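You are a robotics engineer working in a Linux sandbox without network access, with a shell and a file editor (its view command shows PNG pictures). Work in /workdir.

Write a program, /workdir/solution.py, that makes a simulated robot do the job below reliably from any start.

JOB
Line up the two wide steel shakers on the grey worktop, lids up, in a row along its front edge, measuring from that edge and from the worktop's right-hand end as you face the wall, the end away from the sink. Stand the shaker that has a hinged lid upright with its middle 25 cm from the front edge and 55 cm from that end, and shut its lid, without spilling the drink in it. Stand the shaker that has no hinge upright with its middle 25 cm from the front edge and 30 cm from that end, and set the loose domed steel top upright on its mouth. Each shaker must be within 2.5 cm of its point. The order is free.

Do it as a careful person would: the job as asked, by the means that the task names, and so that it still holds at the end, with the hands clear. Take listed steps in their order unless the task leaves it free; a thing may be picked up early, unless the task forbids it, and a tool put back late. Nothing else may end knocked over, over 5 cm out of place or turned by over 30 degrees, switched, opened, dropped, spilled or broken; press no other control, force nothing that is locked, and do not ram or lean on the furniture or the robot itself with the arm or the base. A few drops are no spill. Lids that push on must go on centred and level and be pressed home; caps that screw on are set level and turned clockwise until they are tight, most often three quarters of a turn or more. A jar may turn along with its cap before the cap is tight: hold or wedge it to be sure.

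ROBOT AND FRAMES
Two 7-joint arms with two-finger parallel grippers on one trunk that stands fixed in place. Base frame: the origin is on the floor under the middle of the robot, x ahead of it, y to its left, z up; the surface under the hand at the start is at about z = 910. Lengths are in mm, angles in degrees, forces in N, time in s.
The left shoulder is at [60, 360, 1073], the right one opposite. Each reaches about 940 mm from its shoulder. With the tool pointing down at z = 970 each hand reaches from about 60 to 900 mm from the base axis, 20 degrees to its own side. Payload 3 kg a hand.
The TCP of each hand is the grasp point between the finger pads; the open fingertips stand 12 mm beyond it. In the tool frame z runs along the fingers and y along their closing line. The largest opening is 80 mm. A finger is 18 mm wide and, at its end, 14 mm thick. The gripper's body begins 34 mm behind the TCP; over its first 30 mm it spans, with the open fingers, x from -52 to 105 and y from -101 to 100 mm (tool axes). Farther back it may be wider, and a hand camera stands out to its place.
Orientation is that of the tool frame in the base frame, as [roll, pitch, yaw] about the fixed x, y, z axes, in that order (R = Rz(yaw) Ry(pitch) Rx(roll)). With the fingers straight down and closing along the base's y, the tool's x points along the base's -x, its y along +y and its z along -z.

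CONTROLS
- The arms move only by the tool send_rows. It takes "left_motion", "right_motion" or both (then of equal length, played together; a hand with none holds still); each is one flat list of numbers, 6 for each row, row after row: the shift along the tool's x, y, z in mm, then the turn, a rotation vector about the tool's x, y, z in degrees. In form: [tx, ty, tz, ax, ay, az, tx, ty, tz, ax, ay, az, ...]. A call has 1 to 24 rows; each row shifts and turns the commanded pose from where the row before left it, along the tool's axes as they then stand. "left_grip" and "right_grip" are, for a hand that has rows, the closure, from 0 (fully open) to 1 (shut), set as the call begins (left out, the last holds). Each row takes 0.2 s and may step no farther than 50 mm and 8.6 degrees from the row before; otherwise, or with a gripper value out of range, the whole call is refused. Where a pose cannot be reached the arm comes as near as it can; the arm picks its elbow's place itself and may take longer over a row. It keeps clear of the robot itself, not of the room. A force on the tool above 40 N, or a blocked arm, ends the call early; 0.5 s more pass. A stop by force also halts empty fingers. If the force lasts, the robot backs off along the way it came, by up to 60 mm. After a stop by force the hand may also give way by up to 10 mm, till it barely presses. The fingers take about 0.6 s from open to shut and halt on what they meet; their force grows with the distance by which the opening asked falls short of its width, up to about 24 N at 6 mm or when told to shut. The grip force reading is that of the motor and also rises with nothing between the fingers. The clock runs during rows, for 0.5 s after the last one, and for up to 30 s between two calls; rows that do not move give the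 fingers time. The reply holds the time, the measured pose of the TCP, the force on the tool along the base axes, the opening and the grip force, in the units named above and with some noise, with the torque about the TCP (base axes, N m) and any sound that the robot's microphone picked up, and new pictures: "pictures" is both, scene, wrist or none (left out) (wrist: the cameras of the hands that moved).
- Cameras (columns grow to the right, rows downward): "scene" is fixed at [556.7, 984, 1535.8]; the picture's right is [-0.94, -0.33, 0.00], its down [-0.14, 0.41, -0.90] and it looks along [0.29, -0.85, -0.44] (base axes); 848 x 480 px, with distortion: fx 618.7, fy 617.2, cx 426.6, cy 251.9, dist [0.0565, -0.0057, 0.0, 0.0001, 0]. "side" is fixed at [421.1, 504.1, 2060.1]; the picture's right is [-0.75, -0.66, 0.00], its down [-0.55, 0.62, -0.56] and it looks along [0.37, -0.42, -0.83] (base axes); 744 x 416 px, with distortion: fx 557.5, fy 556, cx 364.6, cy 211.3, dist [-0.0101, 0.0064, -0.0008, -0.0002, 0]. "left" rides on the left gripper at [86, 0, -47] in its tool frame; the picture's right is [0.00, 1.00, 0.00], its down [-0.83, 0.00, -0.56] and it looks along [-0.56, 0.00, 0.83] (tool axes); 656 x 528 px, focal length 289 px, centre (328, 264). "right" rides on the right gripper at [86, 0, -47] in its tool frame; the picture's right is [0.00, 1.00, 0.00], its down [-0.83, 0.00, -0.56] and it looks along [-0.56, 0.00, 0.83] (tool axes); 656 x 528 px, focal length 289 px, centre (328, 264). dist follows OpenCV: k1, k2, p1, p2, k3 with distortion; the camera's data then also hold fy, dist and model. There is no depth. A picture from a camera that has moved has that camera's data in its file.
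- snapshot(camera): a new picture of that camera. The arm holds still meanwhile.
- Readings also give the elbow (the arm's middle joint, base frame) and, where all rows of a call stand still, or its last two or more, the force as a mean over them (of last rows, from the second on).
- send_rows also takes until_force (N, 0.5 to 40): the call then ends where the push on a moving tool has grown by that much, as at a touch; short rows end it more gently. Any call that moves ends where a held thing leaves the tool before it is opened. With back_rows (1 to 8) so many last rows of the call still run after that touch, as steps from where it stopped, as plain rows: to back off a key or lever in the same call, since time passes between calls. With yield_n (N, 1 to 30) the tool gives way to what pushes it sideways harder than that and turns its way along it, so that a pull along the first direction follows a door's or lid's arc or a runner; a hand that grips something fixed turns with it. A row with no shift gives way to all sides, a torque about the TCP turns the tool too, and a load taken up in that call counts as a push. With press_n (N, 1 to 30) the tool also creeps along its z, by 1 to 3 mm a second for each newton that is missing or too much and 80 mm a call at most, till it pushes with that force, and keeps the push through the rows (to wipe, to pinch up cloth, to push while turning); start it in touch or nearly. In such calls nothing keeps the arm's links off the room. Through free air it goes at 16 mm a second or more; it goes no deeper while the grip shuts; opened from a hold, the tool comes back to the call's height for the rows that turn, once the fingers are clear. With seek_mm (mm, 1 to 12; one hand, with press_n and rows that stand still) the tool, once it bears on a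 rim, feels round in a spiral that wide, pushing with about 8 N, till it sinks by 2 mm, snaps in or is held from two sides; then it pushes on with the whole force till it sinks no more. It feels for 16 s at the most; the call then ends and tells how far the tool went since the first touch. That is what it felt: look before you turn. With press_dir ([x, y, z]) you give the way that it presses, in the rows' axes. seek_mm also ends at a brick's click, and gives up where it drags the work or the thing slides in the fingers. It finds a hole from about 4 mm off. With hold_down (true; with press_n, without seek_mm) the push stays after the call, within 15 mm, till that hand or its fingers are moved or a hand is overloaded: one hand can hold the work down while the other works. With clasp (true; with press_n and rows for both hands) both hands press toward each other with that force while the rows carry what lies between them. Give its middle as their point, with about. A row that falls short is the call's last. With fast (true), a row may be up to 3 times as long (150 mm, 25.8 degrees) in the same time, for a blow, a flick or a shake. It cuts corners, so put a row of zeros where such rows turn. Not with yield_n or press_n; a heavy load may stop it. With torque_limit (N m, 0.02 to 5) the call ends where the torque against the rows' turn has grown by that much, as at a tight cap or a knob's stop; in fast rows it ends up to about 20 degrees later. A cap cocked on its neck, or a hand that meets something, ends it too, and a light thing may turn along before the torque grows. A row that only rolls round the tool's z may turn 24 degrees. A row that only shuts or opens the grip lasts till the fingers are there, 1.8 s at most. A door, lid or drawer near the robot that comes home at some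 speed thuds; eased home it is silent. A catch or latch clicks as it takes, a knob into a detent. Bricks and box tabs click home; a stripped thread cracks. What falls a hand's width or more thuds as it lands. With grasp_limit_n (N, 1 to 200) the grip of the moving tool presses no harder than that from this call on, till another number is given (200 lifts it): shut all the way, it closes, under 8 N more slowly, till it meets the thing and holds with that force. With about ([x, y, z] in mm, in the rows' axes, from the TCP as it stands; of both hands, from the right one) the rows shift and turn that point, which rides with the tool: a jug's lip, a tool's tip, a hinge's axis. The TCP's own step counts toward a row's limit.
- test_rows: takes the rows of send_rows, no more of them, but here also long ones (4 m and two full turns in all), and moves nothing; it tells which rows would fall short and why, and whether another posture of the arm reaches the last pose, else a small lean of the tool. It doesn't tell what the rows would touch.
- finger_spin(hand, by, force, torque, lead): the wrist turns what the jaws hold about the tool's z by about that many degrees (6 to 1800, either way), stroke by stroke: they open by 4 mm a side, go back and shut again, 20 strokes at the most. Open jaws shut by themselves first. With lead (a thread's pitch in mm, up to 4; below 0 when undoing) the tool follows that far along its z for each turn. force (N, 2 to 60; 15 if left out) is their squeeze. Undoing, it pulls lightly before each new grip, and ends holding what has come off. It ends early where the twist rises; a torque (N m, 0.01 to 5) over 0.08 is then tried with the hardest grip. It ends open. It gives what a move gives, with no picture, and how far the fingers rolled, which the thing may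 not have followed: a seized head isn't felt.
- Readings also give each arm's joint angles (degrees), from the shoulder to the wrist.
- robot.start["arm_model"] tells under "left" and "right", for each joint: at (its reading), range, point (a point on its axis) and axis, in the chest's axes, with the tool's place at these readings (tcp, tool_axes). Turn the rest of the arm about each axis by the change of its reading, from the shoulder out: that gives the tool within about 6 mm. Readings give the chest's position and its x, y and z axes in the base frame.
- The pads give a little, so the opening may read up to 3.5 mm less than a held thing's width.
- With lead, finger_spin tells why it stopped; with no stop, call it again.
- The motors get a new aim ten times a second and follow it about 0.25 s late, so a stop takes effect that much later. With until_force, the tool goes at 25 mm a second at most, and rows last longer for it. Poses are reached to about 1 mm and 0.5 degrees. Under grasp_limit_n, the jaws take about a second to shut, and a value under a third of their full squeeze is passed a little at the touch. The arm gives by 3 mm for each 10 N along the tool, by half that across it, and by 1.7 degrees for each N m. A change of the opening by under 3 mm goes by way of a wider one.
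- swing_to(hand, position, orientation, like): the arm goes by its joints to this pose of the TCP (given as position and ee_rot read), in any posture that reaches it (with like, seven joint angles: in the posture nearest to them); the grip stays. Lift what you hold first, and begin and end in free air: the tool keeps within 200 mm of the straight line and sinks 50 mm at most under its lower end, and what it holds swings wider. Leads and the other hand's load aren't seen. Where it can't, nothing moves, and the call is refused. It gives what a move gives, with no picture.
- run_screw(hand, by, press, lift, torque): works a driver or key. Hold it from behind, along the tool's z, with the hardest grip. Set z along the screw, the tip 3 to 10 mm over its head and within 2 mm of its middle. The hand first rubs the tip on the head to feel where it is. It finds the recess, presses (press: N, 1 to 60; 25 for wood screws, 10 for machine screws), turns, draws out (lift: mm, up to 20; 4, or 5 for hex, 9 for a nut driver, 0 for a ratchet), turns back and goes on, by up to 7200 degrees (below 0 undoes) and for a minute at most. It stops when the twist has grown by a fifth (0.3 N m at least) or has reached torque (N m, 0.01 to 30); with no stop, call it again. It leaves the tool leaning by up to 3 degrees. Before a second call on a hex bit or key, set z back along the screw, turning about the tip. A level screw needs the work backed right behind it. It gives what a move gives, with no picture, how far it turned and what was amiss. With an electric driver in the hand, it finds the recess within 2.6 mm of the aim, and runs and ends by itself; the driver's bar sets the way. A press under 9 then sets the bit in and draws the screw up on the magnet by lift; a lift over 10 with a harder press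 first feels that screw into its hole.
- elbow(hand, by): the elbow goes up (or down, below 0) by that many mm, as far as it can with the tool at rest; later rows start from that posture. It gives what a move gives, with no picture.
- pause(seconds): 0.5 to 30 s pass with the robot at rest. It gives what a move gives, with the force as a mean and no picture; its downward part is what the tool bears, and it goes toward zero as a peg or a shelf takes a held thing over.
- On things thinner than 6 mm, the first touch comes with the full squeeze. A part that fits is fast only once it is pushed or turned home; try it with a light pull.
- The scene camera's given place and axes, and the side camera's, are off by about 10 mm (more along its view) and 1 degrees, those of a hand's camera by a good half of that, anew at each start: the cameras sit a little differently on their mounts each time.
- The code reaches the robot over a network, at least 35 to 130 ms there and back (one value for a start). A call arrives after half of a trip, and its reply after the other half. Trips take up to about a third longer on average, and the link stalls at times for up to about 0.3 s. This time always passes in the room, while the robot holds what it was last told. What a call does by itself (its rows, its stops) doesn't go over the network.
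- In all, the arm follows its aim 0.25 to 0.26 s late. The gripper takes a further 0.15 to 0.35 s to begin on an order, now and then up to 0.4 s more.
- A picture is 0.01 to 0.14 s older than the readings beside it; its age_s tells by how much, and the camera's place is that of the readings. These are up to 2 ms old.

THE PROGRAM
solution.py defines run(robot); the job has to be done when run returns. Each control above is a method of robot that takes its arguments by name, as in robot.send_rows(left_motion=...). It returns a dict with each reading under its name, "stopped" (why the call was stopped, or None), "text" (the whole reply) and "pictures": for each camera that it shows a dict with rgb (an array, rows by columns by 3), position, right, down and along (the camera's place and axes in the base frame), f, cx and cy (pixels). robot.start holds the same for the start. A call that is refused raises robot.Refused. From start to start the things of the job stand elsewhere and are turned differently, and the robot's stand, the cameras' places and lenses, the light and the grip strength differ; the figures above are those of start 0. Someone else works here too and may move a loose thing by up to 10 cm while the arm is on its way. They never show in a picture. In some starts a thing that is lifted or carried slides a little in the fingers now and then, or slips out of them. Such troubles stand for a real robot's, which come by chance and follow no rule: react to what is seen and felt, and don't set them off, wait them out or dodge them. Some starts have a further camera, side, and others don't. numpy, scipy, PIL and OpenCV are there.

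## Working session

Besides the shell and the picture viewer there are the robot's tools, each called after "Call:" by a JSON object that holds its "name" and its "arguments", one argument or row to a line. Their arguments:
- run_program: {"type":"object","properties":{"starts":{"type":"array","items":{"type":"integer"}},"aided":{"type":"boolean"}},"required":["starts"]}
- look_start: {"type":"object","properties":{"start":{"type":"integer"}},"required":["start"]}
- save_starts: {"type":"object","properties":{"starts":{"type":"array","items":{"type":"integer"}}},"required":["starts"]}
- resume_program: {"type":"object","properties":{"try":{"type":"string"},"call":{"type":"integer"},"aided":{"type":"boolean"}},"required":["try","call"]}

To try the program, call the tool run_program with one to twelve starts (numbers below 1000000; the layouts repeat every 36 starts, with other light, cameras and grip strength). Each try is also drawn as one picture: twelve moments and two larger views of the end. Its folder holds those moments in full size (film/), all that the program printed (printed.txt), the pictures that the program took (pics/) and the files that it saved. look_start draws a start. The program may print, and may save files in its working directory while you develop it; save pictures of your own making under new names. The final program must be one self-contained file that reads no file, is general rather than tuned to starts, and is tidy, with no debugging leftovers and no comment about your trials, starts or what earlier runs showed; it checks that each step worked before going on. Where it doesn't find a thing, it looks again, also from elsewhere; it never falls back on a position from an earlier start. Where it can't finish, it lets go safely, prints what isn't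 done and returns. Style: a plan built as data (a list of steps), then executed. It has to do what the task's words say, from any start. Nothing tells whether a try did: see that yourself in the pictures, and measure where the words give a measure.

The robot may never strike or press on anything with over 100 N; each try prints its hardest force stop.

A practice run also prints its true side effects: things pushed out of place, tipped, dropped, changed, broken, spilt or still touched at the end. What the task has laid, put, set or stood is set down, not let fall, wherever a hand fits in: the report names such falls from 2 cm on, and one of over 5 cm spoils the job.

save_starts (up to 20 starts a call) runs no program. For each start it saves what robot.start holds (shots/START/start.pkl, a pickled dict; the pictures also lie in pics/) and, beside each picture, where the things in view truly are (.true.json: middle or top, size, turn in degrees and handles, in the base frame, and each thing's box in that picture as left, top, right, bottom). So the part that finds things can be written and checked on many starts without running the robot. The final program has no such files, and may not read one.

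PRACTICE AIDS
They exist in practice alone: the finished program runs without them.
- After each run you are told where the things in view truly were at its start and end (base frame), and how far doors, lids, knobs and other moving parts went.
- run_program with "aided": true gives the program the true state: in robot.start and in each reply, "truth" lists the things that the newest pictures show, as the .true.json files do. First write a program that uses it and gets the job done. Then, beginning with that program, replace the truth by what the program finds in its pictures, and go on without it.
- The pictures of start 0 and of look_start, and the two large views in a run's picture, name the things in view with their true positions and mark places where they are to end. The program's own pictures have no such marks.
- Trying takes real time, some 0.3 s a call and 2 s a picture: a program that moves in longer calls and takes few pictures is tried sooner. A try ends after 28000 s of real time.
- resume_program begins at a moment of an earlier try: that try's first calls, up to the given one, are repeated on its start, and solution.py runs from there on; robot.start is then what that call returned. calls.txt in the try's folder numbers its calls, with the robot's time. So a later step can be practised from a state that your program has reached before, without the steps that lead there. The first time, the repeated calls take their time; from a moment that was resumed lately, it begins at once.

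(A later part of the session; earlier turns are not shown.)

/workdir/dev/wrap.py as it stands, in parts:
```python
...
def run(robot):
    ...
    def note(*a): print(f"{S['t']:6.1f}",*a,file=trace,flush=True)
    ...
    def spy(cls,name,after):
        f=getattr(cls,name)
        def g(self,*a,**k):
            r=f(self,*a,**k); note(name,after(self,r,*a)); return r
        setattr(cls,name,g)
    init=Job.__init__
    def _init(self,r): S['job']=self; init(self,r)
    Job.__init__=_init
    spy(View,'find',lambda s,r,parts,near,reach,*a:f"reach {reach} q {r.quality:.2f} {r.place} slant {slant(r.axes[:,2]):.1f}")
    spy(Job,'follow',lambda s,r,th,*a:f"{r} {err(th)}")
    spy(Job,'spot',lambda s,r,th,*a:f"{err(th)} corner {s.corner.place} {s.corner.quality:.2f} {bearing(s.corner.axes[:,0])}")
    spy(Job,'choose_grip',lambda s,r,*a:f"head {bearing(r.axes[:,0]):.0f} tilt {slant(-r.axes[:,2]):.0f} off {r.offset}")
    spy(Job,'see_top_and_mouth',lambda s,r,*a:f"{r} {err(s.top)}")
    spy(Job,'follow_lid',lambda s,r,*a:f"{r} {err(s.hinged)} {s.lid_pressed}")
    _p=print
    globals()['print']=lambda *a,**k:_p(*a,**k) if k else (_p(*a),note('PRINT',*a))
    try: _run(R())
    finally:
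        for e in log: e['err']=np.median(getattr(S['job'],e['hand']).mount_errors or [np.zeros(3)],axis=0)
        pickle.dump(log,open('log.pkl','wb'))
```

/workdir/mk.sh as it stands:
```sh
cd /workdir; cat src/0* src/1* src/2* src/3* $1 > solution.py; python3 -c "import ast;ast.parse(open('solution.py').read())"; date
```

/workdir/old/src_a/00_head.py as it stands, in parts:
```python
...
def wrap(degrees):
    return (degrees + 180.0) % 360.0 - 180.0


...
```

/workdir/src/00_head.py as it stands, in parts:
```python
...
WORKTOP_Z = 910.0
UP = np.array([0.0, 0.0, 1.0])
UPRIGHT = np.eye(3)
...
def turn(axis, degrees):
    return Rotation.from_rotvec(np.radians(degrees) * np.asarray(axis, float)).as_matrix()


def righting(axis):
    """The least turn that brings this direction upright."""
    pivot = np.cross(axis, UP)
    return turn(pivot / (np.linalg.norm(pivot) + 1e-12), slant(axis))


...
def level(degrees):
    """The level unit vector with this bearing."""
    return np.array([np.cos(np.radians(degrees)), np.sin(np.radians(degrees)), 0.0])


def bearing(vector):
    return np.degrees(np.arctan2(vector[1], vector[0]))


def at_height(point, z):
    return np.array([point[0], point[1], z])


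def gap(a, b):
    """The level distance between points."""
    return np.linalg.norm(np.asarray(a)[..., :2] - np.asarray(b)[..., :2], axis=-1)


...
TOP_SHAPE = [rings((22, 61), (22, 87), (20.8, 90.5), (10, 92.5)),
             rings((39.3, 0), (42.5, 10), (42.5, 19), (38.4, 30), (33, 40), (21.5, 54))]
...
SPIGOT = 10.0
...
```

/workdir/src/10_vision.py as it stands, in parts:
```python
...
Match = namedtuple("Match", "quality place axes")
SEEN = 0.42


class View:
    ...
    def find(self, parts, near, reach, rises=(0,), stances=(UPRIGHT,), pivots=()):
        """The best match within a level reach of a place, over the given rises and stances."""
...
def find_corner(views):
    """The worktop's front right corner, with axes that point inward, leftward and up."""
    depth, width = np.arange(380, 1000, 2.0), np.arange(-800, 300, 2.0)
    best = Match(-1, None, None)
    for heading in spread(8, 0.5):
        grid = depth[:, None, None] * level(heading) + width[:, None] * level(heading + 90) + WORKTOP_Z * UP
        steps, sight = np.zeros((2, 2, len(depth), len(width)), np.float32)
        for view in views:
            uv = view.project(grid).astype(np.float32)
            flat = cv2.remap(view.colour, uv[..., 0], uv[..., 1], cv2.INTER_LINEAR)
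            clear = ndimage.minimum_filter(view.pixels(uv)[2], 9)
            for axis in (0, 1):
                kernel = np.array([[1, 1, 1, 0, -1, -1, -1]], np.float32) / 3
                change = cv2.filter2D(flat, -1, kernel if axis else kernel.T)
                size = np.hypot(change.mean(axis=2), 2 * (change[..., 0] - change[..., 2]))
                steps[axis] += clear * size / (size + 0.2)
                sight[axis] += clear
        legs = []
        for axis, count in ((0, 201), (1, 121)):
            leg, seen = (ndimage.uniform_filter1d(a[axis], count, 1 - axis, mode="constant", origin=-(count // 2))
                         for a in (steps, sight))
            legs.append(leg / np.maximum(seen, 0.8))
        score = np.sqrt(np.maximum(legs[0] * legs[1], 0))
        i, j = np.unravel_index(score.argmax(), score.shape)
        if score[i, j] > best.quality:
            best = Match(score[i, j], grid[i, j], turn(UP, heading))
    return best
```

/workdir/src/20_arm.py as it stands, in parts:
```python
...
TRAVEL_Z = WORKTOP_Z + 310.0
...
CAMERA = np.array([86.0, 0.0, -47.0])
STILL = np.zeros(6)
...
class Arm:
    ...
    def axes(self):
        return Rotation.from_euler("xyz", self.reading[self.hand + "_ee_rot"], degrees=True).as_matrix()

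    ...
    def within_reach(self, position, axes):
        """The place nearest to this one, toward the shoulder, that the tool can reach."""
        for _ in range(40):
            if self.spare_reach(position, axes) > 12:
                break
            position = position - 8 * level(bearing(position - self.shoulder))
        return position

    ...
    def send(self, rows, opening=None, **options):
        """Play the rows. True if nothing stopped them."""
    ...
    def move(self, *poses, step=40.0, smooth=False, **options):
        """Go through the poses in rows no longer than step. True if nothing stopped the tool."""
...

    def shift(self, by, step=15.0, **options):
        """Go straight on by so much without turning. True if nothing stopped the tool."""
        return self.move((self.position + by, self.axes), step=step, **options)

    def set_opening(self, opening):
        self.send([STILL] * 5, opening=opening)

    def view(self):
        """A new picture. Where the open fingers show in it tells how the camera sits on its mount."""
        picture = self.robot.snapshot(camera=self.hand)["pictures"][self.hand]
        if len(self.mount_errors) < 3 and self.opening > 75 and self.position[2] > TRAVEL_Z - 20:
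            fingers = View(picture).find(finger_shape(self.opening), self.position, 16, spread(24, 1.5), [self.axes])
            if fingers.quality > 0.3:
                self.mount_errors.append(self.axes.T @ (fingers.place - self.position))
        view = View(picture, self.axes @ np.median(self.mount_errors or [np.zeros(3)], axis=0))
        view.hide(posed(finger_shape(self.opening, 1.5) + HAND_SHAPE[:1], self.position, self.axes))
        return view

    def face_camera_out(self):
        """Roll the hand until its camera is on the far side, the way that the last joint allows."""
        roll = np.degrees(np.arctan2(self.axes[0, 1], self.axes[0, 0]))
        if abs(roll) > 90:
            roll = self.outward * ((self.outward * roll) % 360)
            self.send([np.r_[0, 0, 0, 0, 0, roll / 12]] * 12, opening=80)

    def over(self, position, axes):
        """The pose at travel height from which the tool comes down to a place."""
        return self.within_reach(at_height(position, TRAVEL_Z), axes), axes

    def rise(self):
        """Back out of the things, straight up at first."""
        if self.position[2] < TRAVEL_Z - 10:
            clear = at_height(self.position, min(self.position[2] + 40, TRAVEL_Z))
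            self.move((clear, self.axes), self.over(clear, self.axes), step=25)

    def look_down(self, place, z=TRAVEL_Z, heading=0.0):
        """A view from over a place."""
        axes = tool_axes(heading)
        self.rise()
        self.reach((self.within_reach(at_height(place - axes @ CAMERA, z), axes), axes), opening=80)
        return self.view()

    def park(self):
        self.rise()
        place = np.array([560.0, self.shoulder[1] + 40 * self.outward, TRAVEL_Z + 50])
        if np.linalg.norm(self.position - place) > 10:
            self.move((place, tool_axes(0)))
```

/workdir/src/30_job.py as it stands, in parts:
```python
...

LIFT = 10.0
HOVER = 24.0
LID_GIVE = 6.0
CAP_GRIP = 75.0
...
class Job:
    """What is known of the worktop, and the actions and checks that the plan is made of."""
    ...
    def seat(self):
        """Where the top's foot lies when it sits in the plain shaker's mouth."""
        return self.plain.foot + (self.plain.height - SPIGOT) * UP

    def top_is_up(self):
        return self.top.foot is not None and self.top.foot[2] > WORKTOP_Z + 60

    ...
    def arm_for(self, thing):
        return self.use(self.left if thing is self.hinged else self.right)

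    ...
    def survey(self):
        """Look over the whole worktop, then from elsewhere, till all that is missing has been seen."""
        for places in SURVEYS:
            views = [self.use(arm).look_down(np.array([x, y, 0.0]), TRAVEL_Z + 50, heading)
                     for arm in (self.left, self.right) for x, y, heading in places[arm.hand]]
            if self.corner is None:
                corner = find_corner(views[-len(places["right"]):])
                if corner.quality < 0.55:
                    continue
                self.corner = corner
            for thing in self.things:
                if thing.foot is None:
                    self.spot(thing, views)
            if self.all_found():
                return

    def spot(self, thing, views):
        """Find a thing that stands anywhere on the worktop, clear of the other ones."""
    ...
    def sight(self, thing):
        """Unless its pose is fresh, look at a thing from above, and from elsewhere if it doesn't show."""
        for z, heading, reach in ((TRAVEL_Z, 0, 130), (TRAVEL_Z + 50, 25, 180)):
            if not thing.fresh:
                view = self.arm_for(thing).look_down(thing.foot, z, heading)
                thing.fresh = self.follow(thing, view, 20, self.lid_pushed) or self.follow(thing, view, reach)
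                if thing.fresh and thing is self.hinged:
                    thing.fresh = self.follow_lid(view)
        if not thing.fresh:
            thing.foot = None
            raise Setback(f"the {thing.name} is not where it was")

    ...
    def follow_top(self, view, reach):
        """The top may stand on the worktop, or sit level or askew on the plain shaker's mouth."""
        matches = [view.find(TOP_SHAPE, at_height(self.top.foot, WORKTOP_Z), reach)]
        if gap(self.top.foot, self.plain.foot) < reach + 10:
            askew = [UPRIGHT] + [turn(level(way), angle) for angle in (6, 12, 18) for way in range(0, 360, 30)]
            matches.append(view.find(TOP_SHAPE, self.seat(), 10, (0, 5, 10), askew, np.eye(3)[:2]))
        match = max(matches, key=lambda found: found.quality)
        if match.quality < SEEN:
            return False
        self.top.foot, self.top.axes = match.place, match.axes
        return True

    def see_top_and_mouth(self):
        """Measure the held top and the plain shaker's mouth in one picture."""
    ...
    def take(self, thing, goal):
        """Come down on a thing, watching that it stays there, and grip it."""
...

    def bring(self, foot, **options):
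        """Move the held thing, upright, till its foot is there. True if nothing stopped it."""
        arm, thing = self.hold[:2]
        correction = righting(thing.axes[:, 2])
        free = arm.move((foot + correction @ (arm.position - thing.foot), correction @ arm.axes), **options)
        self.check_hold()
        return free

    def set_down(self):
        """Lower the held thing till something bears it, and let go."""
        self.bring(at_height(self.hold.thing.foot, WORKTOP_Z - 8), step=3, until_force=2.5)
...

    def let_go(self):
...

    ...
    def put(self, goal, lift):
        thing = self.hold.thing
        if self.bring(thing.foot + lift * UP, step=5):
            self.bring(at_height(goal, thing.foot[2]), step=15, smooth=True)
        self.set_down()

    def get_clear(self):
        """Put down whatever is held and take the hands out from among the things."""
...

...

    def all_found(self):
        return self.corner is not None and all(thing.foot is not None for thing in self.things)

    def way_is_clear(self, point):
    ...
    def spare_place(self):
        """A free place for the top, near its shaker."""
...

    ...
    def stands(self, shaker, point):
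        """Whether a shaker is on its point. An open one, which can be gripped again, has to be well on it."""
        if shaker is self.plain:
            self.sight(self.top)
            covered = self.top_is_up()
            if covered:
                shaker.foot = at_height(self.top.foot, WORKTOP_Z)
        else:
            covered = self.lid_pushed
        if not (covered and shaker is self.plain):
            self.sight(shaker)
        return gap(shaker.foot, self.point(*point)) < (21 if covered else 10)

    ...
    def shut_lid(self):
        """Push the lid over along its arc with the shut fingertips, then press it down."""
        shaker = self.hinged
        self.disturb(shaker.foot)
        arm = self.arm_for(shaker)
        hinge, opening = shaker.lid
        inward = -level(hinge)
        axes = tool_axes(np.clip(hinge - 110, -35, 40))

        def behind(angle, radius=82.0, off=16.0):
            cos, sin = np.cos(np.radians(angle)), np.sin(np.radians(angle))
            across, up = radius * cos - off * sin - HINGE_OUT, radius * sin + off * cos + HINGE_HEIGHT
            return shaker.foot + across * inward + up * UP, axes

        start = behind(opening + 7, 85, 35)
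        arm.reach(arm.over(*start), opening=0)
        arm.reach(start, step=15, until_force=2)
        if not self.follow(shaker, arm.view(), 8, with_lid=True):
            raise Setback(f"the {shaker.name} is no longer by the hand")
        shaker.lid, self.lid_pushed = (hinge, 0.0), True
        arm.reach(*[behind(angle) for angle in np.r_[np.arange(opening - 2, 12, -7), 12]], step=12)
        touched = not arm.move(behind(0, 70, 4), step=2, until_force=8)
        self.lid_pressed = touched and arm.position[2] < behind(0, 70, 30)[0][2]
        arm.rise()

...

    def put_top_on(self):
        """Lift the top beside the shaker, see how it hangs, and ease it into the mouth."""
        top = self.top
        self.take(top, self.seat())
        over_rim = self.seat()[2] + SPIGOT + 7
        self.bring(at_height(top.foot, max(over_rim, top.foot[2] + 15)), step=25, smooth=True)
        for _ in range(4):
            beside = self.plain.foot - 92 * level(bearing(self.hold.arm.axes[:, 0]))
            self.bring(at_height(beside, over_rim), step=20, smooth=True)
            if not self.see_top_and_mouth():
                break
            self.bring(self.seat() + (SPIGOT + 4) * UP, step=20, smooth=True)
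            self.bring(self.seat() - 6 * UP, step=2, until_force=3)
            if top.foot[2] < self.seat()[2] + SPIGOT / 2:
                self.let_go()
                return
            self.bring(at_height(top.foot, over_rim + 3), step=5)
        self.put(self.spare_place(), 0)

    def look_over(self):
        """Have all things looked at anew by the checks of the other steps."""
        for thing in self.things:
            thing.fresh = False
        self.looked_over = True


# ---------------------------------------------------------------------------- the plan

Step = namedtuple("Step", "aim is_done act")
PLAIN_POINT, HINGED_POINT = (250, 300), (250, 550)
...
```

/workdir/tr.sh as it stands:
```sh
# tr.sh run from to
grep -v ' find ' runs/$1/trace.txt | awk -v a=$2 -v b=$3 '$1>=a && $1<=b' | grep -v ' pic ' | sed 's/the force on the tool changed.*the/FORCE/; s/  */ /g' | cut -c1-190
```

```bash
cd /workdir; cp -r src old/src_b; python3 - <<'E'
import re
def sub(f,a,b):
    s=open(f).read(); assert s.count(a)==1,(f,a,s.count(a)); open(f,'w').write(s.replace(a,b))
A='src/20_arm.py'; J='src/30_job.py'; V='src/10_vision.py'
sub(A,'''    def shift(self, by, step=15.0, **options):
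        """Go straight on by so much without turning. True if nothing stopped the tool."""
        return self.move((self.position + by, self.axes), step=step, **options)

''','')
sub(A,'''    def view(self):
''','''    def load(self):
        """The weight that hangs on the tool."""
        self.send([STILL] * 4)
        return -self.reading[self.hand + "_mean force"][2]

    def view(self):
''')
sub(A,'''        self.rise()
        self.reach((self.within_reach(at_height(place - axes @ CAMERA, z), axes), axes), opening=80)
''','''        pose = self.within_reach(at_height(place - axes @ CAMERA, z), axes), axes
        self.rise()
        self.reach(*([self.over(*pose), pose] if z < TRAVEL_Z else [pose]), opening=80)
''')
sub(V,'((0, 201), (1, 121))','((0, 275), (1, 111))')
sub(J,'''            if self.corner is None:
                corner = find_corner(views[-len(places["right"]):])
                if corner.quality < 0.55:
                    continue
                self.corner = corner
            for thing in self.things:
                if thing.foot is None:
                    self.spot(thing, views)
            if self.all_found():
                return
''','''            if self.corner or self.measure_corner(views[-len(places["right"]):]):
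                for thing in self.things:
                    if not self.is_found(thing):
                        self.spot(thing, views)
            if all(map(self.is_found, self.things)):
                return

    def measure_corner(self, views):
        """Find the worktop's corner in views from high up, then measure it from close by."""
        rough = find_corner(views)
        if rough.quality < CORNER_SEEN:
            return False
        close = find_corner([self.right.look_down(rough.place + rough.axes @ [40, along, 0], WORKTOP_Z + 130)
                             for along in (90, 450)])
        self.corner = close if close.quality > CORNER_SEEN and gap(close.place, rough.place) < 25 else rough
        return True
''')
sub(V,'SEEN = 0.42\n','SEEN = 0.42\nCORNER_SEEN = 0.55\n')
sub(J,'''        for z, heading, reach in ((TRAVEL_Z, 0, 130), (TRAVEL_Z + 50, 25, 180)):
            if not thing.fresh:
                view = self.arm_for(thing).look_down(thing.foot, z, heading)
''','''        aslant = 100 * level(0) * (thing is self.top and self.top_is_up())
        for z, heading, reach in ((TRAVEL_Z, 0, 130), (TRAVEL_Z + 50, 25, 180)):
            if not thing.fresh:
                view = self.arm_for(thing).look_down(thing.foot - aslant, z, heading)
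''')
sub(J,'''        if gap(self.top.foot, self.plain.foot) < reach + 10:
            askew = [UPRIGHT] + [turn(level(way), angle) for angle in (6, 12, 18) for way in range(0, 360, 30)]
            matches.append(view.find(TOP_SHAPE, self.seat(), 10, (0, 5, 10), askew, np.eye(3)[:2]))
''','''        if self.is_found(self.plain) and gap(self.top.foot, self.plain.foot) < reach + 10:
            slants = [turn(level(way), angle) for angle in (6, 12, 18) for way in range(0, 360, 30)]
            seated = view.find(TOP_SHAPE, self.seat(), 10)
            askew = view.find(TOP_SHAPE, self.seat(), 10, (0, 5, 10), slants, np.eye(3)[:2])
            matches.append(askew if askew.quality > seated.quality + 0.08 else seated)
''')
sub(J,'''        thing = self.hold.thing
        if self.bring(thing.foot + lift * UP, step=5):
            self.bring(at_height(goal, thing.foot[2]), step=15, smooth=True)
        self.set_down()
''','''        """Take the held thing toward the goal for as long as it hangs freely and firmly, and set it down."""
        arm, thing = self.hold[:2]
        if self.bring(thing.foot + lift * UP, step=5) and arm.load() > FELT:
            self.bring(at_height(goal, thing.foot[2]), step=15, until_force=FELT)
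        self.set_down()
''')
sub(J,'LIFT = 10.0\n','LIFT = 10.0\nFELT = 0.7\n')
sub(J,'''    def all_found(self):
        return self.corner is not None and all(thing.foot is not None for thing in self.things)
''','''    @staticmethod
    def is_found(thing):
        return thing.foot is not None
''')
sub(J,'''        if shaker is self.plain:
            self.sight(self.top)
            covered = self.top_is_up()
            if covered:
                shaker.foot = at_height(self.top.foot, WORKTOP_Z)
        else:
            covered = self.lid_pushed
        if not (covered and shaker is self.plain):
            self.sight(shaker)
        return''','''        if shaker is self.plain and self.is_found(self.top):
            self.sight(self.top)
        if shaker is self.plain and self.top_is_up():
            shaker.foot = at_height(self.top.foot, WORKTOP_Z)
        else:
            self.sight(shaker)
        covered = self.top_is_up() if shaker is self.plain else self.lid_pushed
        return''')
sub(J,'''radius=82.0, off=16.0''','''radius=86.0, off=16.0''')
sub(J,'''        start = behind(opening + 7, 85, 35)
''','''        start = behind(opening)[0] - 35 * inward, axes
''')
sub(J,'''        for _ in range(4):
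            beside''','''        for _ in range(6):
            beside''')
sub(J,'''            self.bring(self.seat() + (SPIGOT + 4) * UP, step=20, smooth=True)
''','''            self.bring(self.seat() + (SPIGOT + 4) * UP, step=20, smooth=True)
''')
s=open(J).read(); i=s.index('Step = namedtuple')
s=s[:i]+'''Step = namedtuple("Step", "aim needs is_done act attempts", defaults=[10])
PLAIN_POINT, HINGED_POINT = (250, 300), (250, 550)


def make_plan(job):
    plain, hinged, top = job.plain, job.hinged, job.top
    return [
        Step("find the domed top", [], partial(job.is_found, top), job.survey, 3),
        Step("find the plain shaker", [], partial(job.is_found, plain), job.survey, 3),
        Step("find the hinged shaker", [], partial(job.is_found, hinged), job.survey, 3),
        Step("have the domed top out of the plain shaker's way", [plain, top],
             partial(job.way_is_clear, PLAIN_POINT), job.put_top_aside),
        Step("stand the plain shaker on its point", [plain],
             partial(job.stands, plain, PLAIN_POINT), partial(job.stand, plain, PLAIN_POINT)),
        Step("stand the hinged shaker on its point", [hinged],
             partial(job.stands, hinged, HINGED_POINT), partial(job.stand, hinged, HINGED_POINT)),
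        Step("shut the hinged lid", [hinged], job.lid_is_shut, job.shut_lid),
        Step("set the domed top on the plain shaker", [plain, top], job.top_is_on, job.put_top_on),
        Step("see that it all still holds", [], lambda: job.looked_over, job.look_over),
    ]


def execute(plan, job, robot):
    """Act on the first step whose check fails, over and over. Returns the steps that had to be given up."""
    made = Counter()
    while True:
        open_steps = [step for step in plan
                      if made[step.aim] <= step.attempts and all(map(job.is_found, step.needs))]
        for step in open_steps:
            try:
                job.get_clear()
                if step.is_done():
                    continue
                if made[step.aim] < step.attempts:
                    step.act()
            except (Setback, robot.Refused) as setback:
                print(f"{step.aim}: {setback}")
            made[step.aim] += 1
            break
        else:
            return [step for step in plan if step not in open_steps]


def run(robot):
    job = Job(robot)
    for arm in (job.left, job.right):
        arm.face_camera_out()
    for step in execute(make_plan(job), job, robot):
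        print("Not done:", step.aim)
    for arm in (job.left, job.right):
        arm.park()
'''
open(J,'w').write(s)
W='dev/wrap.py'
sub(W,"    spy(Job,'choose_grip'","    spy(Arm,'load',lambda s,r:f'{r:.2f}')\n    _fc=find_corner\n    def fc(v):\n        r=_fc(v); note('corner',r.place,f'{r.quality:.2f}',bearing(r.axes[:,0])); return r\n    globals()['find_corner']=fc\n    spy(Job,'choose_grip'")
E
sh mk.sh dev/wrap.py
```

```text
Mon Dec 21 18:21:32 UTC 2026
```

Call:
{"name": "run_program", "arguments": {
  "starts": [16,40,4,28,52,5],
  "aided": true
}}

```text
start 16: the program ran to its end; ended at 210 s after 89 calls; force stops 0; side effects: none; picture: runs/014_start16/film.png
truly, at the start (base frame, mm): steel shaker middle [936.0, 256.0, 993.0], turned 16.0 degrees; right back bar worktop top [838.0, 67.0, 910.0], turned -90.0 degrees; shaker lid middle [916.0, 324.0, 1122.0], turned to 115.2 degrees (shut 0.0, open 120.0); cocktail shaker middle [770.0, -20.0, 981.0], turned 0.0 degrees; shaker top middle [797.0, -261.0, 956.0], turned -148.0 degrees
truly, at the end (base frame, mm): steel shaker middle [780.0, 104.0, 993.0], turned 13.0 degrees; right back bar worktop top [838.0, 67.0, 910.0], turned -90.0 degrees; shaker lid middle [781.0, 103.0, 1080.0], turned to -0.0 degrees (shut 0.0, open 120.0); cocktail shaker middle [779.0, -150.0, 981.0], turned 0.0 degrees; shaker top middle [778.0, -149.0, 1088.0], turned -148.0 degrees
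truly, parts that move: shaker lid turns from 0 (shut) to 120 (open) degrees: 115.2 at the start, -0 to 115.9 on the way, -0 at the end; spray bottle trigger turns from 0 (shut) to 20 (open) degrees: -0 at the start, -0 to -0 on the way, -0 at the end

start 40: the program ran to its end; ended at 237 s after 107 calls; force stops 0; side effects: none; picture: runs/014_start40/film.png
truly, at the start (base frame, mm): steel shaker middle [862.0, 200.0, 993.0], turned 0.0 degrees; right back bar worktop top [838.0, 17.0, 910.0], turned -90.0 degrees; shaker lid middle [862.0, 271.0, 1122.0], turned to 115.2 degrees (shut 0.0, open 120.0); cocktail shaker middle [747.0, -74.0, 981.0], turned -88.0 degrees; shaker top middle [746.0, -361.0, 956.0], turned -89.0 degrees
truly, at the end (base frame, mm): steel shaker middle [781.0, 51.0, 993.0], turned -5.0 degrees; right back bar worktop top [838.0, 17.0, 910.0], turned -90.0 degrees; shaker lid middle [781.0, 50.0, 1080.0], turned to -0.0 degrees (shut 0.0, open 120.0); cocktail shaker middle [780.0, -196.0, 981.0], turned -85.0 degrees; shaker top middle [780.0, -195.0, 1088.0], turned -89.0 degrees
truly, parts that move: shaker lid turns from 0 (shut) to 120 (open) degrees: 115.2 at the start, -0 to 120 on the way, -0 at the end; spray bottle trigger turns from 0 (shut) to 20 (open) degrees: -0 at the start, -0 to -0 on the way, -0 at the end; glasswasher start button slides from 0 (shut) to 2 (open) mm: -0 at the start, -0 to -0 on the way, -0 at the end

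start 4: the program ran to its end; ended at 230 s after 99 calls; force stops 0; side effects: none; picture: runs/014_start4/film.png
truly, at the start (base frame, mm): steel shaker middle [862.0, 200.0, 993.0], turned 0.0 degrees; right back bar worktop top [838.0, 17.0, 910.0], turned -90.0 degrees; shaker lid middle [862.0, 271.0, 1122.0], turned to 115.2 degrees (shut 0.0, open 120.0); cocktail shaker middle [747.0, -74.0, 981.0], turned -88.0 degrees; shaker top middle [746.0, -361.0, 956.0], turned -89.0 degrees
truly, at the end (base frame, mm): steel shaker middle [780.0, 56.0, 993.0], turned -2.0 degrees; right back bar worktop top [838.0, 17.0, 910.0], turned -90.0 degrees; shaker lid middle [780.0, 54.0, 1080.0], turned to -0.0 degrees (shut 0.0, open 120.0); cocktail shaker middle [781.0, -193.0, 981.0], turned -85.0 degrees; shaker top middle [780.0, -192.0, 1088.0], turned -88.0 degrees
truly, parts that move: shaker lid turns from 0 (shut) to 120 (open) degrees: 115.2 at the start, -0 to 115.5 on the way, -0 at the end; spray bottle trigger turns from 0 (shut) to 20 (open) degrees: -0 at the start, -0 to -0 on the way, -0 at the end

start 28: the program ran to its end; ended at 214 s after 89 calls; force stops 0; side effects: none; picture: runs/014_start28/film.png
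truly, at the start (base frame, mm): steel shaker middle [854.0, 200.0, 993.0], turned 0.0 degrees; right back bar worktop top [838.0, 17.0, 910.0], turned -90.0 degrees; shaker lid middle [854.0, 271.0, 1122.0], turned to 115.2 degrees (shut 0.0, open 120.0); cocktail shaker middle [761.0, -62.0, 981.0], turned 124.0 degrees; shaker top middle [734.0, -350.0, 956.0], turned 0.0 degrees
truly, at the end (base frame, mm): steel shaker middle [784.0, 50.0, 993.0], turned -6.0 degrees; right back bar worktop top [838.0, 17.0, 910.0], turned -90.0 degrees; shaker lid middle [783.0, 49.0, 1080.0], turned to -0.0 degrees (shut 0.0, open 120.0); cocktail shaker middle [779.0, -196.0, 981.0], turned 127.0 degrees; shaker top middle [778.0, -196.0, 1088.0], turned 0.0 degrees
truly, parts that move: shaker lid turns from 0 (shut) to 120 (open) degrees: 115.2 at the start, -0 to 116.2 on the way, -0 at the end; spray bottle trigger turns from 0 (shut) to 20 (open) degrees: -0 at the start, -0 to -0 on the way, -0 at the end

start 52: the program ran to its end; ended at 212 s after 89 calls; force stops 0; side effects: none; picture: runs/014_start52/film.png
truly, at the start (base frame, mm): steel shaker middle [936.0, 256.0, 993.0], turned 16.0 degrees; right back bar worktop top [838.0, 67.0, 910.0], turned -90.0 degrees; shaker lid middle [916.0, 324.0, 1122.0], turned to 115.2 degrees (shut 0.0, open 120.0); cocktail shaker middle [770.0, -20.0, 981.0], turned 0.0 degrees; shaker top middle [797.0, -261.0, 956.0], turned -148.0 degrees
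truly, at the end (base frame, mm): steel shaker middle [784.0, 109.0, 993.0], turned 17.0 degrees; right back bar worktop top [838.0, 67.0, 910.0], turned -90.0 degrees; shaker lid middle [784.0, 107.0, 1080.0], turned to -0.0 degrees (shut 0.0, open 120.0); cocktail shaker middle [777.0, -152.0, 981.0], turned 3.0 degrees; shaker top middle [777.0, -151.0, 1088.0], turned -149.0 degrees
truly, parts that move: shaker lid turns from 0 (shut) to 120 (open) degrees: 115.2 at the start, -0 to 116 on the way, -0 at the end; spray bottle trigger turns from 0 (shut) to 20 (open) degrees: -0 at the start, -0 to -0 on the way, -0 at the end

start 5: the program ran to its end; ended at 206 s after 89 calls; force stops 0; side effects: none; picture: runs/014_start5/film.png
truly, at the start (base frame, mm): steel shaker middle [880.0, 269.0, 993.0], turned 0.0 degrees; right back bar worktop top [888.0, 67.0, 910.0], turned -90.0 degrees; shaker lid middle [880.0, 340.0, 1122.0], turned to 115.2 degrees (shut 0.0, open 120.0); cocktail shaker middle [808.0, -18.0, 981.0], turned -59.0 degrees; shaker top middle [804.0, -280.0, 956.0], turned 99.0 degrees
truly, at the end (base frame, mm): steel shaker middle [828.0, 96.0, 993.0], turned 0.0 degrees; right back bar worktop top [888.0, 67.0, 910.0], turned -90.0 degrees; shaker lid middle [828.0, 95.0, 1080.0], turned to -0.0 degrees (shut 0.0, open 120.0); cocktail shaker middle [830.0, -147.0, 981.0], turned -57.0 degrees; shaker top middle [830.0, -148.0, 1088.0], turned 99.0 degrees
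truly, parts that move: shaker lid turns from 0 (shut) to 120 (open) degrees: 115.2 at the start, -0 to 115.8 on the way, -0 at the end; spray bottle trigger turns from 0 (shut) to 20 (open) degrees: -0 at the start, -0 to -0 on the way, -0 at the end
```

```bash
cd /workdir; cat > brief.sh <<'E'
# brief.sh RUN : key events of each try
for d in runs/$1_start*; do echo "== $d"; grep -E 'corner \[.*\] [0-9.]+ -?[0-9.e-]+$|PRINT|choose_grip|load|left the tool|see_top|thud' $d/trace.txt | grep -v spot | sed 's/  */ /g; s/off \[.*//; s/domed top \[[^]]*\]//; s/ F \[.* w / w /; s/: the force on the tool changed.*the//' | cut -c1-130; done
E
sh brief.sh 014
```

```text
== runs/014_start16
 23.5 corner [ 529.9 -447.4 910. ] 0.77 0.5
 39.0 corner [ 528. -448. 910.] 0.74 0.0
 63.9 choose_grip head 13 tilt 27 
 81.7 load r 4 [780.1, -56.8, 1045.8] [-175. -27. 13.] w 5.1 
 81.7 load 1.52
 102.6 choose_grip head 19 tilt 55 
 123.0 load l 4 [953.0, 219.4, 1080.5] [-173. -54. 19.] w 5.2 
 123.0 load 3.58
 161.1 choose_grip head 40 tilt 34 
 184.3 see_top_and_mouth True  slant 0.3 ERR [0.3 1.1 0. ] true tilt 0
== runs/014_start28
 23.5 corner [ 530. -494. 910.] 0.78 0.0
 38.7 corner [ 528. -500. 910.] 0.76 0.0
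 63.2 choose_grip head 12 tilt 27 
 81.3 load r 4 [755.2, -22.7, 1045.3] [176. -27. 12.] w 5.2 
 81.3 load 1.70
 103.2 choose_grip head 22 tilt 41 
 126.0 load l 4 [873.5, 160.9, 1072.0] [-175. -41. 22.] w 4.6 
 126.0 load 3.67
 155.6 move l 17 [782.2, 20.3, 1100.5] [180. -34. -23.] w 0.0 stopped in row 11 (left hand) ['thud']
 163.8 choose_grip head 0 tilt 34 
 186.3 see_top_and_mouth True  slant 2.1 ERR [1.6 0.7 1.5] true tilt 0
== runs/014_start4
 23.7 corner [ 526.3 -493.4 910. ] 0.79 0.5
 38.4 corner [ 528. -496. 910.] 0.76 0.0
 60.5 choose_grip head 12 tilt 27 
 79.0 load r 4 [740.0, -34.6, 1046.3] [176. -26. 12.] w 4.5 
 79.0 load 1.85
 100.5 choose_grip head 22 tilt 41 
 121.6 load l 4 [878.0, 161.9, 1071.7] [-175. -41. 22.] w 4.6 
 121.6 load 3.68
 151.2 move l 17 [782.0, 26.3, 1100.6] [180. -34. -20.] w 0.1 stopped in row 11 (left hand) ['thud']
 159.2 choose_grip head 0 tilt 34 
 183.6 see_top_and_mouth True  slant 0.4 ERR [ 0.8 -0.4 0.2] true tilt 0
 194.7 see_top_and_mouth True  slant 0.1 ERR [0.4 0.4 0.2] true tilt 0
 205.9 see_top_and_mouth True  slant 0.3 ERR [ 1. 0.2 -0.4] true tilt 0
== runs/014_start40
 24.1 corner [ 528. -498. 910.] 0.80 0.0
 38.3 corner [ 528. -500. 910.] 0.75 0.0
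 62.3 choose_grip head 12 tilt 27 
 79.2 load r 4 [740.2, -36.2, 1045.9] [176. -27. 12.] w 4.8 
 79.2 load 1.91
 100.5 choose_grip head 22 tilt 41 
 121.7 load l 4 [878.0, 162.9, 1072.5] [-175. -41. 22.] w 4.4 
 121.7 load 3.52
 131.4 choose_grip head 17 tilt 41 
 152.1 load l 4 [854.6, 122.1, 1073.1] [-174. -41. 16.] w 4.9 
 152.1 load 3.49
 180.3 move l 18 [778.4, 23.4, 1100.8] [-180. -35. -25.] w 0.0 stopped in row 11 (left hand) ['thud']
 188.7 choose_grip head 0 tilt 34 
 212.7 see_top_and_mouth True  slant 0.0 ERR [ 0.6 -0.4 -0.6] true tilt 0
== runs/014_start5
 22.0 corner [ 576.1 -449. 910. ] 0.76 -0.5
 36.4 corner [ 578. -452. 910.] 0.72 0.0
 61.9 choose_grip head 12 tilt 27 
 79.3 load r 4 [800.7, 21.0, 1045.4] [176. -27. 12.] w 4.9 
 79.3 load 1.68
 100.3 choose_grip head 22 tilt 41 
 123.5 load l 4 [895.4, 231.5, 1071.2] [-174. -41. 22.] w 4.4 
 123.5 load 3.71
 152.8 move l 17 [829.6, 70.6, 1100.9] [180. -34. -20.] w 0.0 stopped in row 11 (left hand) ['thud']
 160.1 choose_grip head 10 tilt 34 
 181.6 see_top_and_mouth True  slant 0.0 ERR [ 0.8 -0.3 0.2] true tilt 0
== runs/014_start52
 24.6 corner [ 528. -448. 910.] 0.78 0.0
 39.2 corner [ 528. -450. 910.] 0.74 0.0
 62.8 choose_grip head 13 tilt 27 
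 81.0 load r 4 [776.6, -59.3, 1047.1] [-175. -27. 13.] w 5.4 
 81.0 load 1.87
 102.2 choose_grip head 19 tilt 55 
 123.1 load l 4 [952.0, 216.8, 1079.6] [-173. -55. 20.] w 5.2 
 123.1 load 3.65
 154.7 move l 17 [791.5, 80.0, 1100.6] [-180. -34. -4.] w 0.1 stopped in row 11 (left hand) ['thud']
 161.9 choose_grip head 40 tilt 34 
 185.3 see_top_and_mouth True  slant 0.0 ERR [-0.2 -0.3 0.5] true tilt 0
```

```bash
cd /workdir; sh tr.sh 014_start40 117 132 | cut -c1-170; sh tr.sh 014_start52 118 162 | cut -c1-170; sh tr.sh 014_start4 183 212 | cut -c1-150
```

```text
 117.0 move l 6 [878.3, 162.2, 1062.7] [-175. -41. 22.] F [-0.2, -0.4, 0.1] T [0.01, -0.02, 0.0] w 33.7 
 119.1 set_opening l 5 [878.4, 162.1, 1062.7] [-175. -41. 22.] F [-0.6, 0.2, 0.5] T [-0.09, -0.08, -0.01] w 4.4 
 120.3 move l 3 [878.1, 163.2, 1072.4] [-175. -40. 22.] F [0.3, 0.0, -3.7] T [-0.17, -0.06, 0.04] w 4.4 
 121.7 load l 4 [878.0, 162.9, 1072.5] [-175. -41. 22.] F [0.7, 0.1, -3.3] T [-0.16, -0.04, 0.02] w 4.4 
 121.7 load 3.52
 124.5 move l 13 [857.0, 124.8, 1072.6] [-174. -41. 22.] F [-0.8, -0.5, 0.0] T [-0.03, 0.02, 0.03] w 8.6 stopped in row 4 (left hand): FORCE c 
 125.6 move l 7 [856.7, 125.3, 1071.0] [-175. -41. 22.] F [0.6, -0.8, 1.4] T [-0.05, -0.11, -0.03] w 4.6 stopped in row 3 (left hand): FORCE c 
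 127.6 set_opening l 5 [856.7, 125.4, 1070.9] [-175. -41. 22.] F [0.0, 0.6, 0.4] T [-0.01, -0.04, -0.01] w 33.5 
 129.8 move l 8 [842.3, 130.0, 1220.8] [-175. -41. 22.] F [0.3, -0.4, 0.6] T [-0.05, -0.01, 0.0] w 33.5 
 131.4 move l 5 [795.9, 164.2, 1220.5] [-180. -34. 0.] F [-0.2, 0.2, 0.2] T [-0.01, -0.01, -0.02] w 80.0 
 131.4 follow True hinged shaker [840.9 160.3 910. ] slant 0.0 ERR [-0.1 -0.7 -0.5] true tilt 0 lid [ 90. 114.] true 119.5
 131.4 follow_lid True hinged shaker [840.9 160.3 910. ] slant 0.0 ERR [-0.1 -0.7 -0.5] true tilt 0 lid [ 87. 118.] true 119.5 False
 131.4 choose_grip head 17 tilt 41 off [ 14.1 -38.6 152.4]
 118.3 move l 5 [952.1, 217.6, 1071.1] [-173. -55. 19.] F [0.4, 1.0, 0.6] T [-0.01, -0.04, -0.04] w 34.1 
 120.5 set_opening l 5 [952.2, 217.6, 1071.0] [-173. -55. 20.] F [0.2, 0.3, -0.4] T [-0.12, -0.07, 0.02] w 5.2 
 121.7 move l 3 [951.8, 216.5, 1079.8] [-173. -55. 20.] F [-0.4, -0.9, -2.4] T [-0.14, -0.03, 0.03] w 5.2 
 123.1 load l 4 [952.0, 216.8, 1079.6] [-173. -55. 20.] F [0.4, -0.2, -4.0] T [-0.17, -0.04, 0.01] w 5.2 
 123.1 load 3.65
 132.6 move l 16 [800.2, 69.5, 1079.4] [-173. -55. 20.] F [0.4, -0.6, -3.4] T [-0.13, -0.01, 0.01] w 4.9 stopped in row 15 (left hand): FORCE 
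 134.1 move l 7 [799.8, 70.2, 1073.5] [-173. -55. 20.] F [0.3, -1.1, -3.3] T [-0.12, -0.04, -0.01] w 4.6 stopped in row 4 (left hand): FORCE c 
 136.1 set_opening l 5 [799.8, 70.2, 1073.5] [-173. -55. 20.] F [0.3, -1.0, -0.1] T [0.04, -0.01, 0.01] w 34.0 
 138.3 move l 8 [798.7, 71.1, 1219.9] [-173. -55. 20.] F [-0.5, 0.9, 0.3] T [-0.03, -0.01, -0.02] w 34.0 
 140.2 move l 6 [738.0, 108.2, 1219.7] [180. -34. -0.] F [-0.4, 0.0, -0.6] T [0.01, 0.0, 0.0] w 80.0 
 140.2 follow True hinged shaker [781.7 107.6 910. ] slant 0.0 ERR [-2.3 -0.4 -0.5] true tilt 0 lid [105. 114.] true 116.0
 140.2 follow_lid True hinged shaker [781.7 107.6 910. ] slant 0.0 ERR [-2.3 -0.4 -0.5] true tilt 0 lid [107. 116.] true 116.0 False
 143.2 move l 5 [742.1, 236.1, 1221.6] [-180. -34. -3.] F [0.9, 0.5, 0.7] T [0.0, 0.01, -0.03] w 0.1 
 147.0 move l 6 [741.0, 237.1, 1147.7] [-180. -34. -3.] F [0.8, 0.2, 0.9] T [0.0, 0.02, -0.01] w 0.1 
 147.0 follow True hinged shaker [783.3 107.2 910. ] slant 0.0 ERR [-0.7 -0.8 -0.5] true tilt 0 lid [107. 116.] true 116.0
 151.9 move l 20 [794.2, 74.5, 1110.5] [180. -34. -3.] F [-0.2, -1.0, 0.0] T [0.01, 0.01, 0.01] w 0.1 
 154.7 move l 17 [791.5, 80.0, 1100.6] [-180. -34. -4.] F [-0.4, -0.3, 2.0] T [0.01, -0.02, -0.04] w 0.1 stopped in row 11 (left hand): FORCE ['thud']
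 156.8 move l 7 [790.4, 80.0, 1218.1] [-180. -34. -3.] F [-0.2, -0.1, -0.8] T [-0.03, 0.01, 0.01] w 0.1 
 158.0 move l 3 [739.3, 107.2, 1220.9] [180. -34. 0.] F [0.0, 0.9, -0.3] T [0.02, 0.0, -0.01] w 79.6 
 158.0 follow True hinged shaker [781.5 108.1 910. ] slant 0.0 ERR [-2.5 -0.9 -0.5] true tilt 0 lid [107. 0.] true -0.0
 158.0 follow_lid True hinged shaker [781.5 108.1 910. ] slant 0.0 ERR [-2.5 -0.9 -0.5] true tilt 0 lid [107. 0.] true -0.0 True
 161.9 move l 10 [559.0, 398.1, 1271.7] [-180. -34. -0.] F [0.5, -0.4, 0.1] T [0.01, 0.0, -0.02] w 79.6 
 161.9 choose_grip head 40 tilt 34 off [ 0. 0. 75.]
 183.6 move r 16 [686.1, -190.7, 1135.3] [-180. -34. 0.] F [1.3, 0.1, -1.0] T [0.02, -0.02, 0.0] w 46.0 
 183.6 follow True plain shaker [ 779.8 -191.6 910. ] slant 0.0 ERR [-1.2 1.4 0. ] true tilt 0
 183.6 see_top_and_mouth True domed top [ 687.6 -190.1 1060. ] slant 0.4 ERR [ 0.8 -0.4 0.2] true tilt 0
 189.2 move r 9 [778.0, -192.6, 1130.6] [-180. -34. 0.] F [-0.4, -0.5, -1.2] T [-0.02, 0.0, 0.0] w 46.0 
 190.8 move r 11 [778.0, -192.4, 1127.2] [180. -34. 0.] F [-0.2, 0.3, 0.9] T [-0.01, 0.02, 0.03] w 46.0 stopped in row 5 (right hand): FORCE 
 192.3 move r 4 [778.3, -192.5, 1136.9] [180. -34. 0.] F [-0.8, 1.4, -1.9] T [0.03, -0.01, 0.0] w 46.0 
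 194.7 move r 9 [686.0, -191.4, 1133.2] [180. -34. 0.] F [-0.4, 0.6, -1.6] T [-0.01, 0.02, 0.04] w 46.0 
 194.7 follow True plain shaker [ 779.9 -191.7 910. ] slant 0.0 ERR [-1.1 1.3 0. ] true tilt 0
 194.7 see_top_and_mouth True domed top [ 687.5 -191.7 1057.9] slant 0.1 ERR [0.4 0.4 0.2] true tilt 0
 200.5 move r 9 [777.5, -191.7, 1131.9] [180. -34. 0.] F [-0.3, -0.2, -0.5] T [0.01, 0.01, -0.04] w 46.0 
 202.1 move r 12 [777.6, -191.9, 1127.2] [180. -34. 0.] F [0.6, 0.2, -0.3] T [0.01, 0.01, -0.03] w 46.0 stopped in row 4 (right hand): FORCE 
 203.5 move r 4 [778.5, -192.2, 1136.9] [180. -34. 0.] F [0.2, -0.4, -0.8] T [-0.03, -0.01, 0.0] w 46.0 
 205.9 move r 9 [686.7, -191.2, 1134.7] [180. -34. 0.] F [0.1, 0.8, -1.7] T [0.03, -0.01, 0.0] w 46.0 
 205.9 follow True plain shaker [ 780.2 -191.4 910. ] slant 0.0 ERR [-0.8 1.6 0. ] true tilt 0
 205.9 see_top_and_mouth True domed top [ 687.8 -190.8 1059.4] slant 0.3 ERR [ 1. 0.2 -0.4] true tilt 0
 210.3 move r 9 [778.5, -192.8, 1132.0] [-180. -34. 0.] F [-0.1, -0.9, -1.0] T [0.0, 0.0, 0.02] w 46.0 
```

```bash
cd /workdir; python3 - <<'E'
J='src/30_job.py'
s=open(J).read()
i=s.index('    def put_top_on(self):'); j=s.index('    def look_over(self):')
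s=s[:i]+'''    def put_top_on(self):
        """Lift the top beside the shaker, see how it hangs, and ease it into the mouth."""
        top = self.top
        self.take(top, self.seat())
        over_rim = self.seat()[2] + SPIGOT + 7
        for _ in range(3):
            beside = self.plain.foot - 92 * level(bearing(self.hold.arm.axes[:, 0]))
            self.bring(at_height(top.foot, max(over_rim, top.foot[2] + 12)), step=25, smooth=True)
            self.bring(at_height(beside, top.foot[2]), step=20, smooth=True)
            if not self.see_top_and_mouth():
                break
            self.bring(at_height(top.foot, over_rim))
            if self.ease_top_in():
                self.let_go()
                return
        self.put(self.spare_place(), 0)

    def ease_top_in(self):
        """Lower the top over the mouth, and a little to each side if it meets the rim. True if it sits."""
        top, seat = self.top, self.seat()
        for aside in [0 * UP] + [2 * level(way) for way in (0, 120, 240)]:
            self.bring(at_height(seat + aside, max(top.foot[2], seat[2] + SPIGOT + 5)), step=20, smooth=True)
            if self.bring(seat + aside - 6 * UP, step=2, until_force=3):
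                return False
            if top.foot[2] < seat[2] + SPIGOT / 2:
                return True
        return False

'''+s[j:]
s=s.replace('''            self.bring(at_height(top.foot, over_rim))
''','')
s=s.replace('''            self.bring(at_height(seat + aside, max(top.foot[2], seat[2] + SPIGOT + 5)), step=20, smooth=True)
''','''            self.bring(at_height(seat + aside, max(top.foot[2], seat[2] + SPIGOT + 6)), step=20, smooth=True)
''')
open(J,'w').write(s)
E
sed -n '/def put_top_on/,/def look_over/p' src/30_job.py
```

```text
    def put_top_on(self):
        """Lift the top beside the shaker, see how it hangs, and ease it into the mouth."""
        top = self.top
        self.take(top, self.seat())
        over_rim = self.seat()[2] + SPIGOT + 7
        for _ in range(3):
            beside = self.plain.foot - 92 * level(bearing(self.hold.arm.axes[:, 0]))
            self.bring(at_height(top.foot, max(over_rim, top.foot[2] + 12)), step=25, smooth=True)
            self.bring(at_height(beside, top.foot[2]), step=20, smooth=True)
            if not self.see_top_and_mouth():
                break
            if self.ease_top_in():
                self.let_go()
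                return
        self.put(self.spare_place(), 0)

    def ease_top_in(self):
        """Lower the top over the mouth, and a little to each side if it meets the rim. True if it sits."""
        top, seat = self.top, self.seat()
        for aside in [0 * UP] + [2 * level(way) for way in (0, 120, 240)]:
            self.bring(at_height(seat + aside, max(top.foot[2], seat[2] + SPIGOT + 6)), step=20, smooth=True)
            if self.bring(seat + aside - 6 * UP, step=2, until_force=3):
                return False
            if top.foot[2] < seat[2] + SPIGOT / 2:
                return True
        return False

    def look_over(self):
```

```bash
cd /workdir; python3 - <<'E'
def sub(f,a,b):
    s=open(f).read(); assert s.count(a)==1,(f,a,s.count(a)); open(f,'w').write(s.replace(a,b))
J='src/30_job.py'
sub(J,'''    def bring(self, foot, **options):
        """Move the held thing, upright, till its foot is there. True if nothing stopped it."""
        arm, thing = self.hold[:2]
        correction = righting(thing.axes[:, 2])
        free = arm.move((foot + correction @ (arm.position - thing.foot), correction @ arm.axes), **options)
''','''    def bring(self, *places, **options):
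        """Move the held thing, upright, with its foot through these places. True if nothing stopped it."""
        arm, thing = self.hold[:2]
        correction = righting(thing.axes[:, 2])
        grip = correction @ (arm.position - thing.foot)
        free = arm.move(*[(place + grip, correction @ arm.axes) for place in places], **options)
''')
sub(J,'''            self.bring(at_height(top.foot, max(over_rim, top.foot[2] + 12)), step=25, smooth=True)
            self.bring(at_height(beside, top.foot[2]), step=20, smooth=True)
''','''            z = max(over_rim, top.foot[2] + 12)
            self.bring(at_height(top.foot, z), at_height(beside, z), step=25, smooth=True)
''')
sub(J,'''            self.bring(at_height(seat + aside, max(top.foot[2], seat[2] + SPIGOT + 6)), step=20, smooth=True)
''','''            z = max(top.foot[2], seat[2] + SPIGOT + 6)
            self.bring(at_height(top.foot, z), at_height(seat + aside, z), step=20, smooth=True)
''')
E
sh mk.sh dev/wrap.py
```

```text
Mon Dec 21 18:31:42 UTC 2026
```

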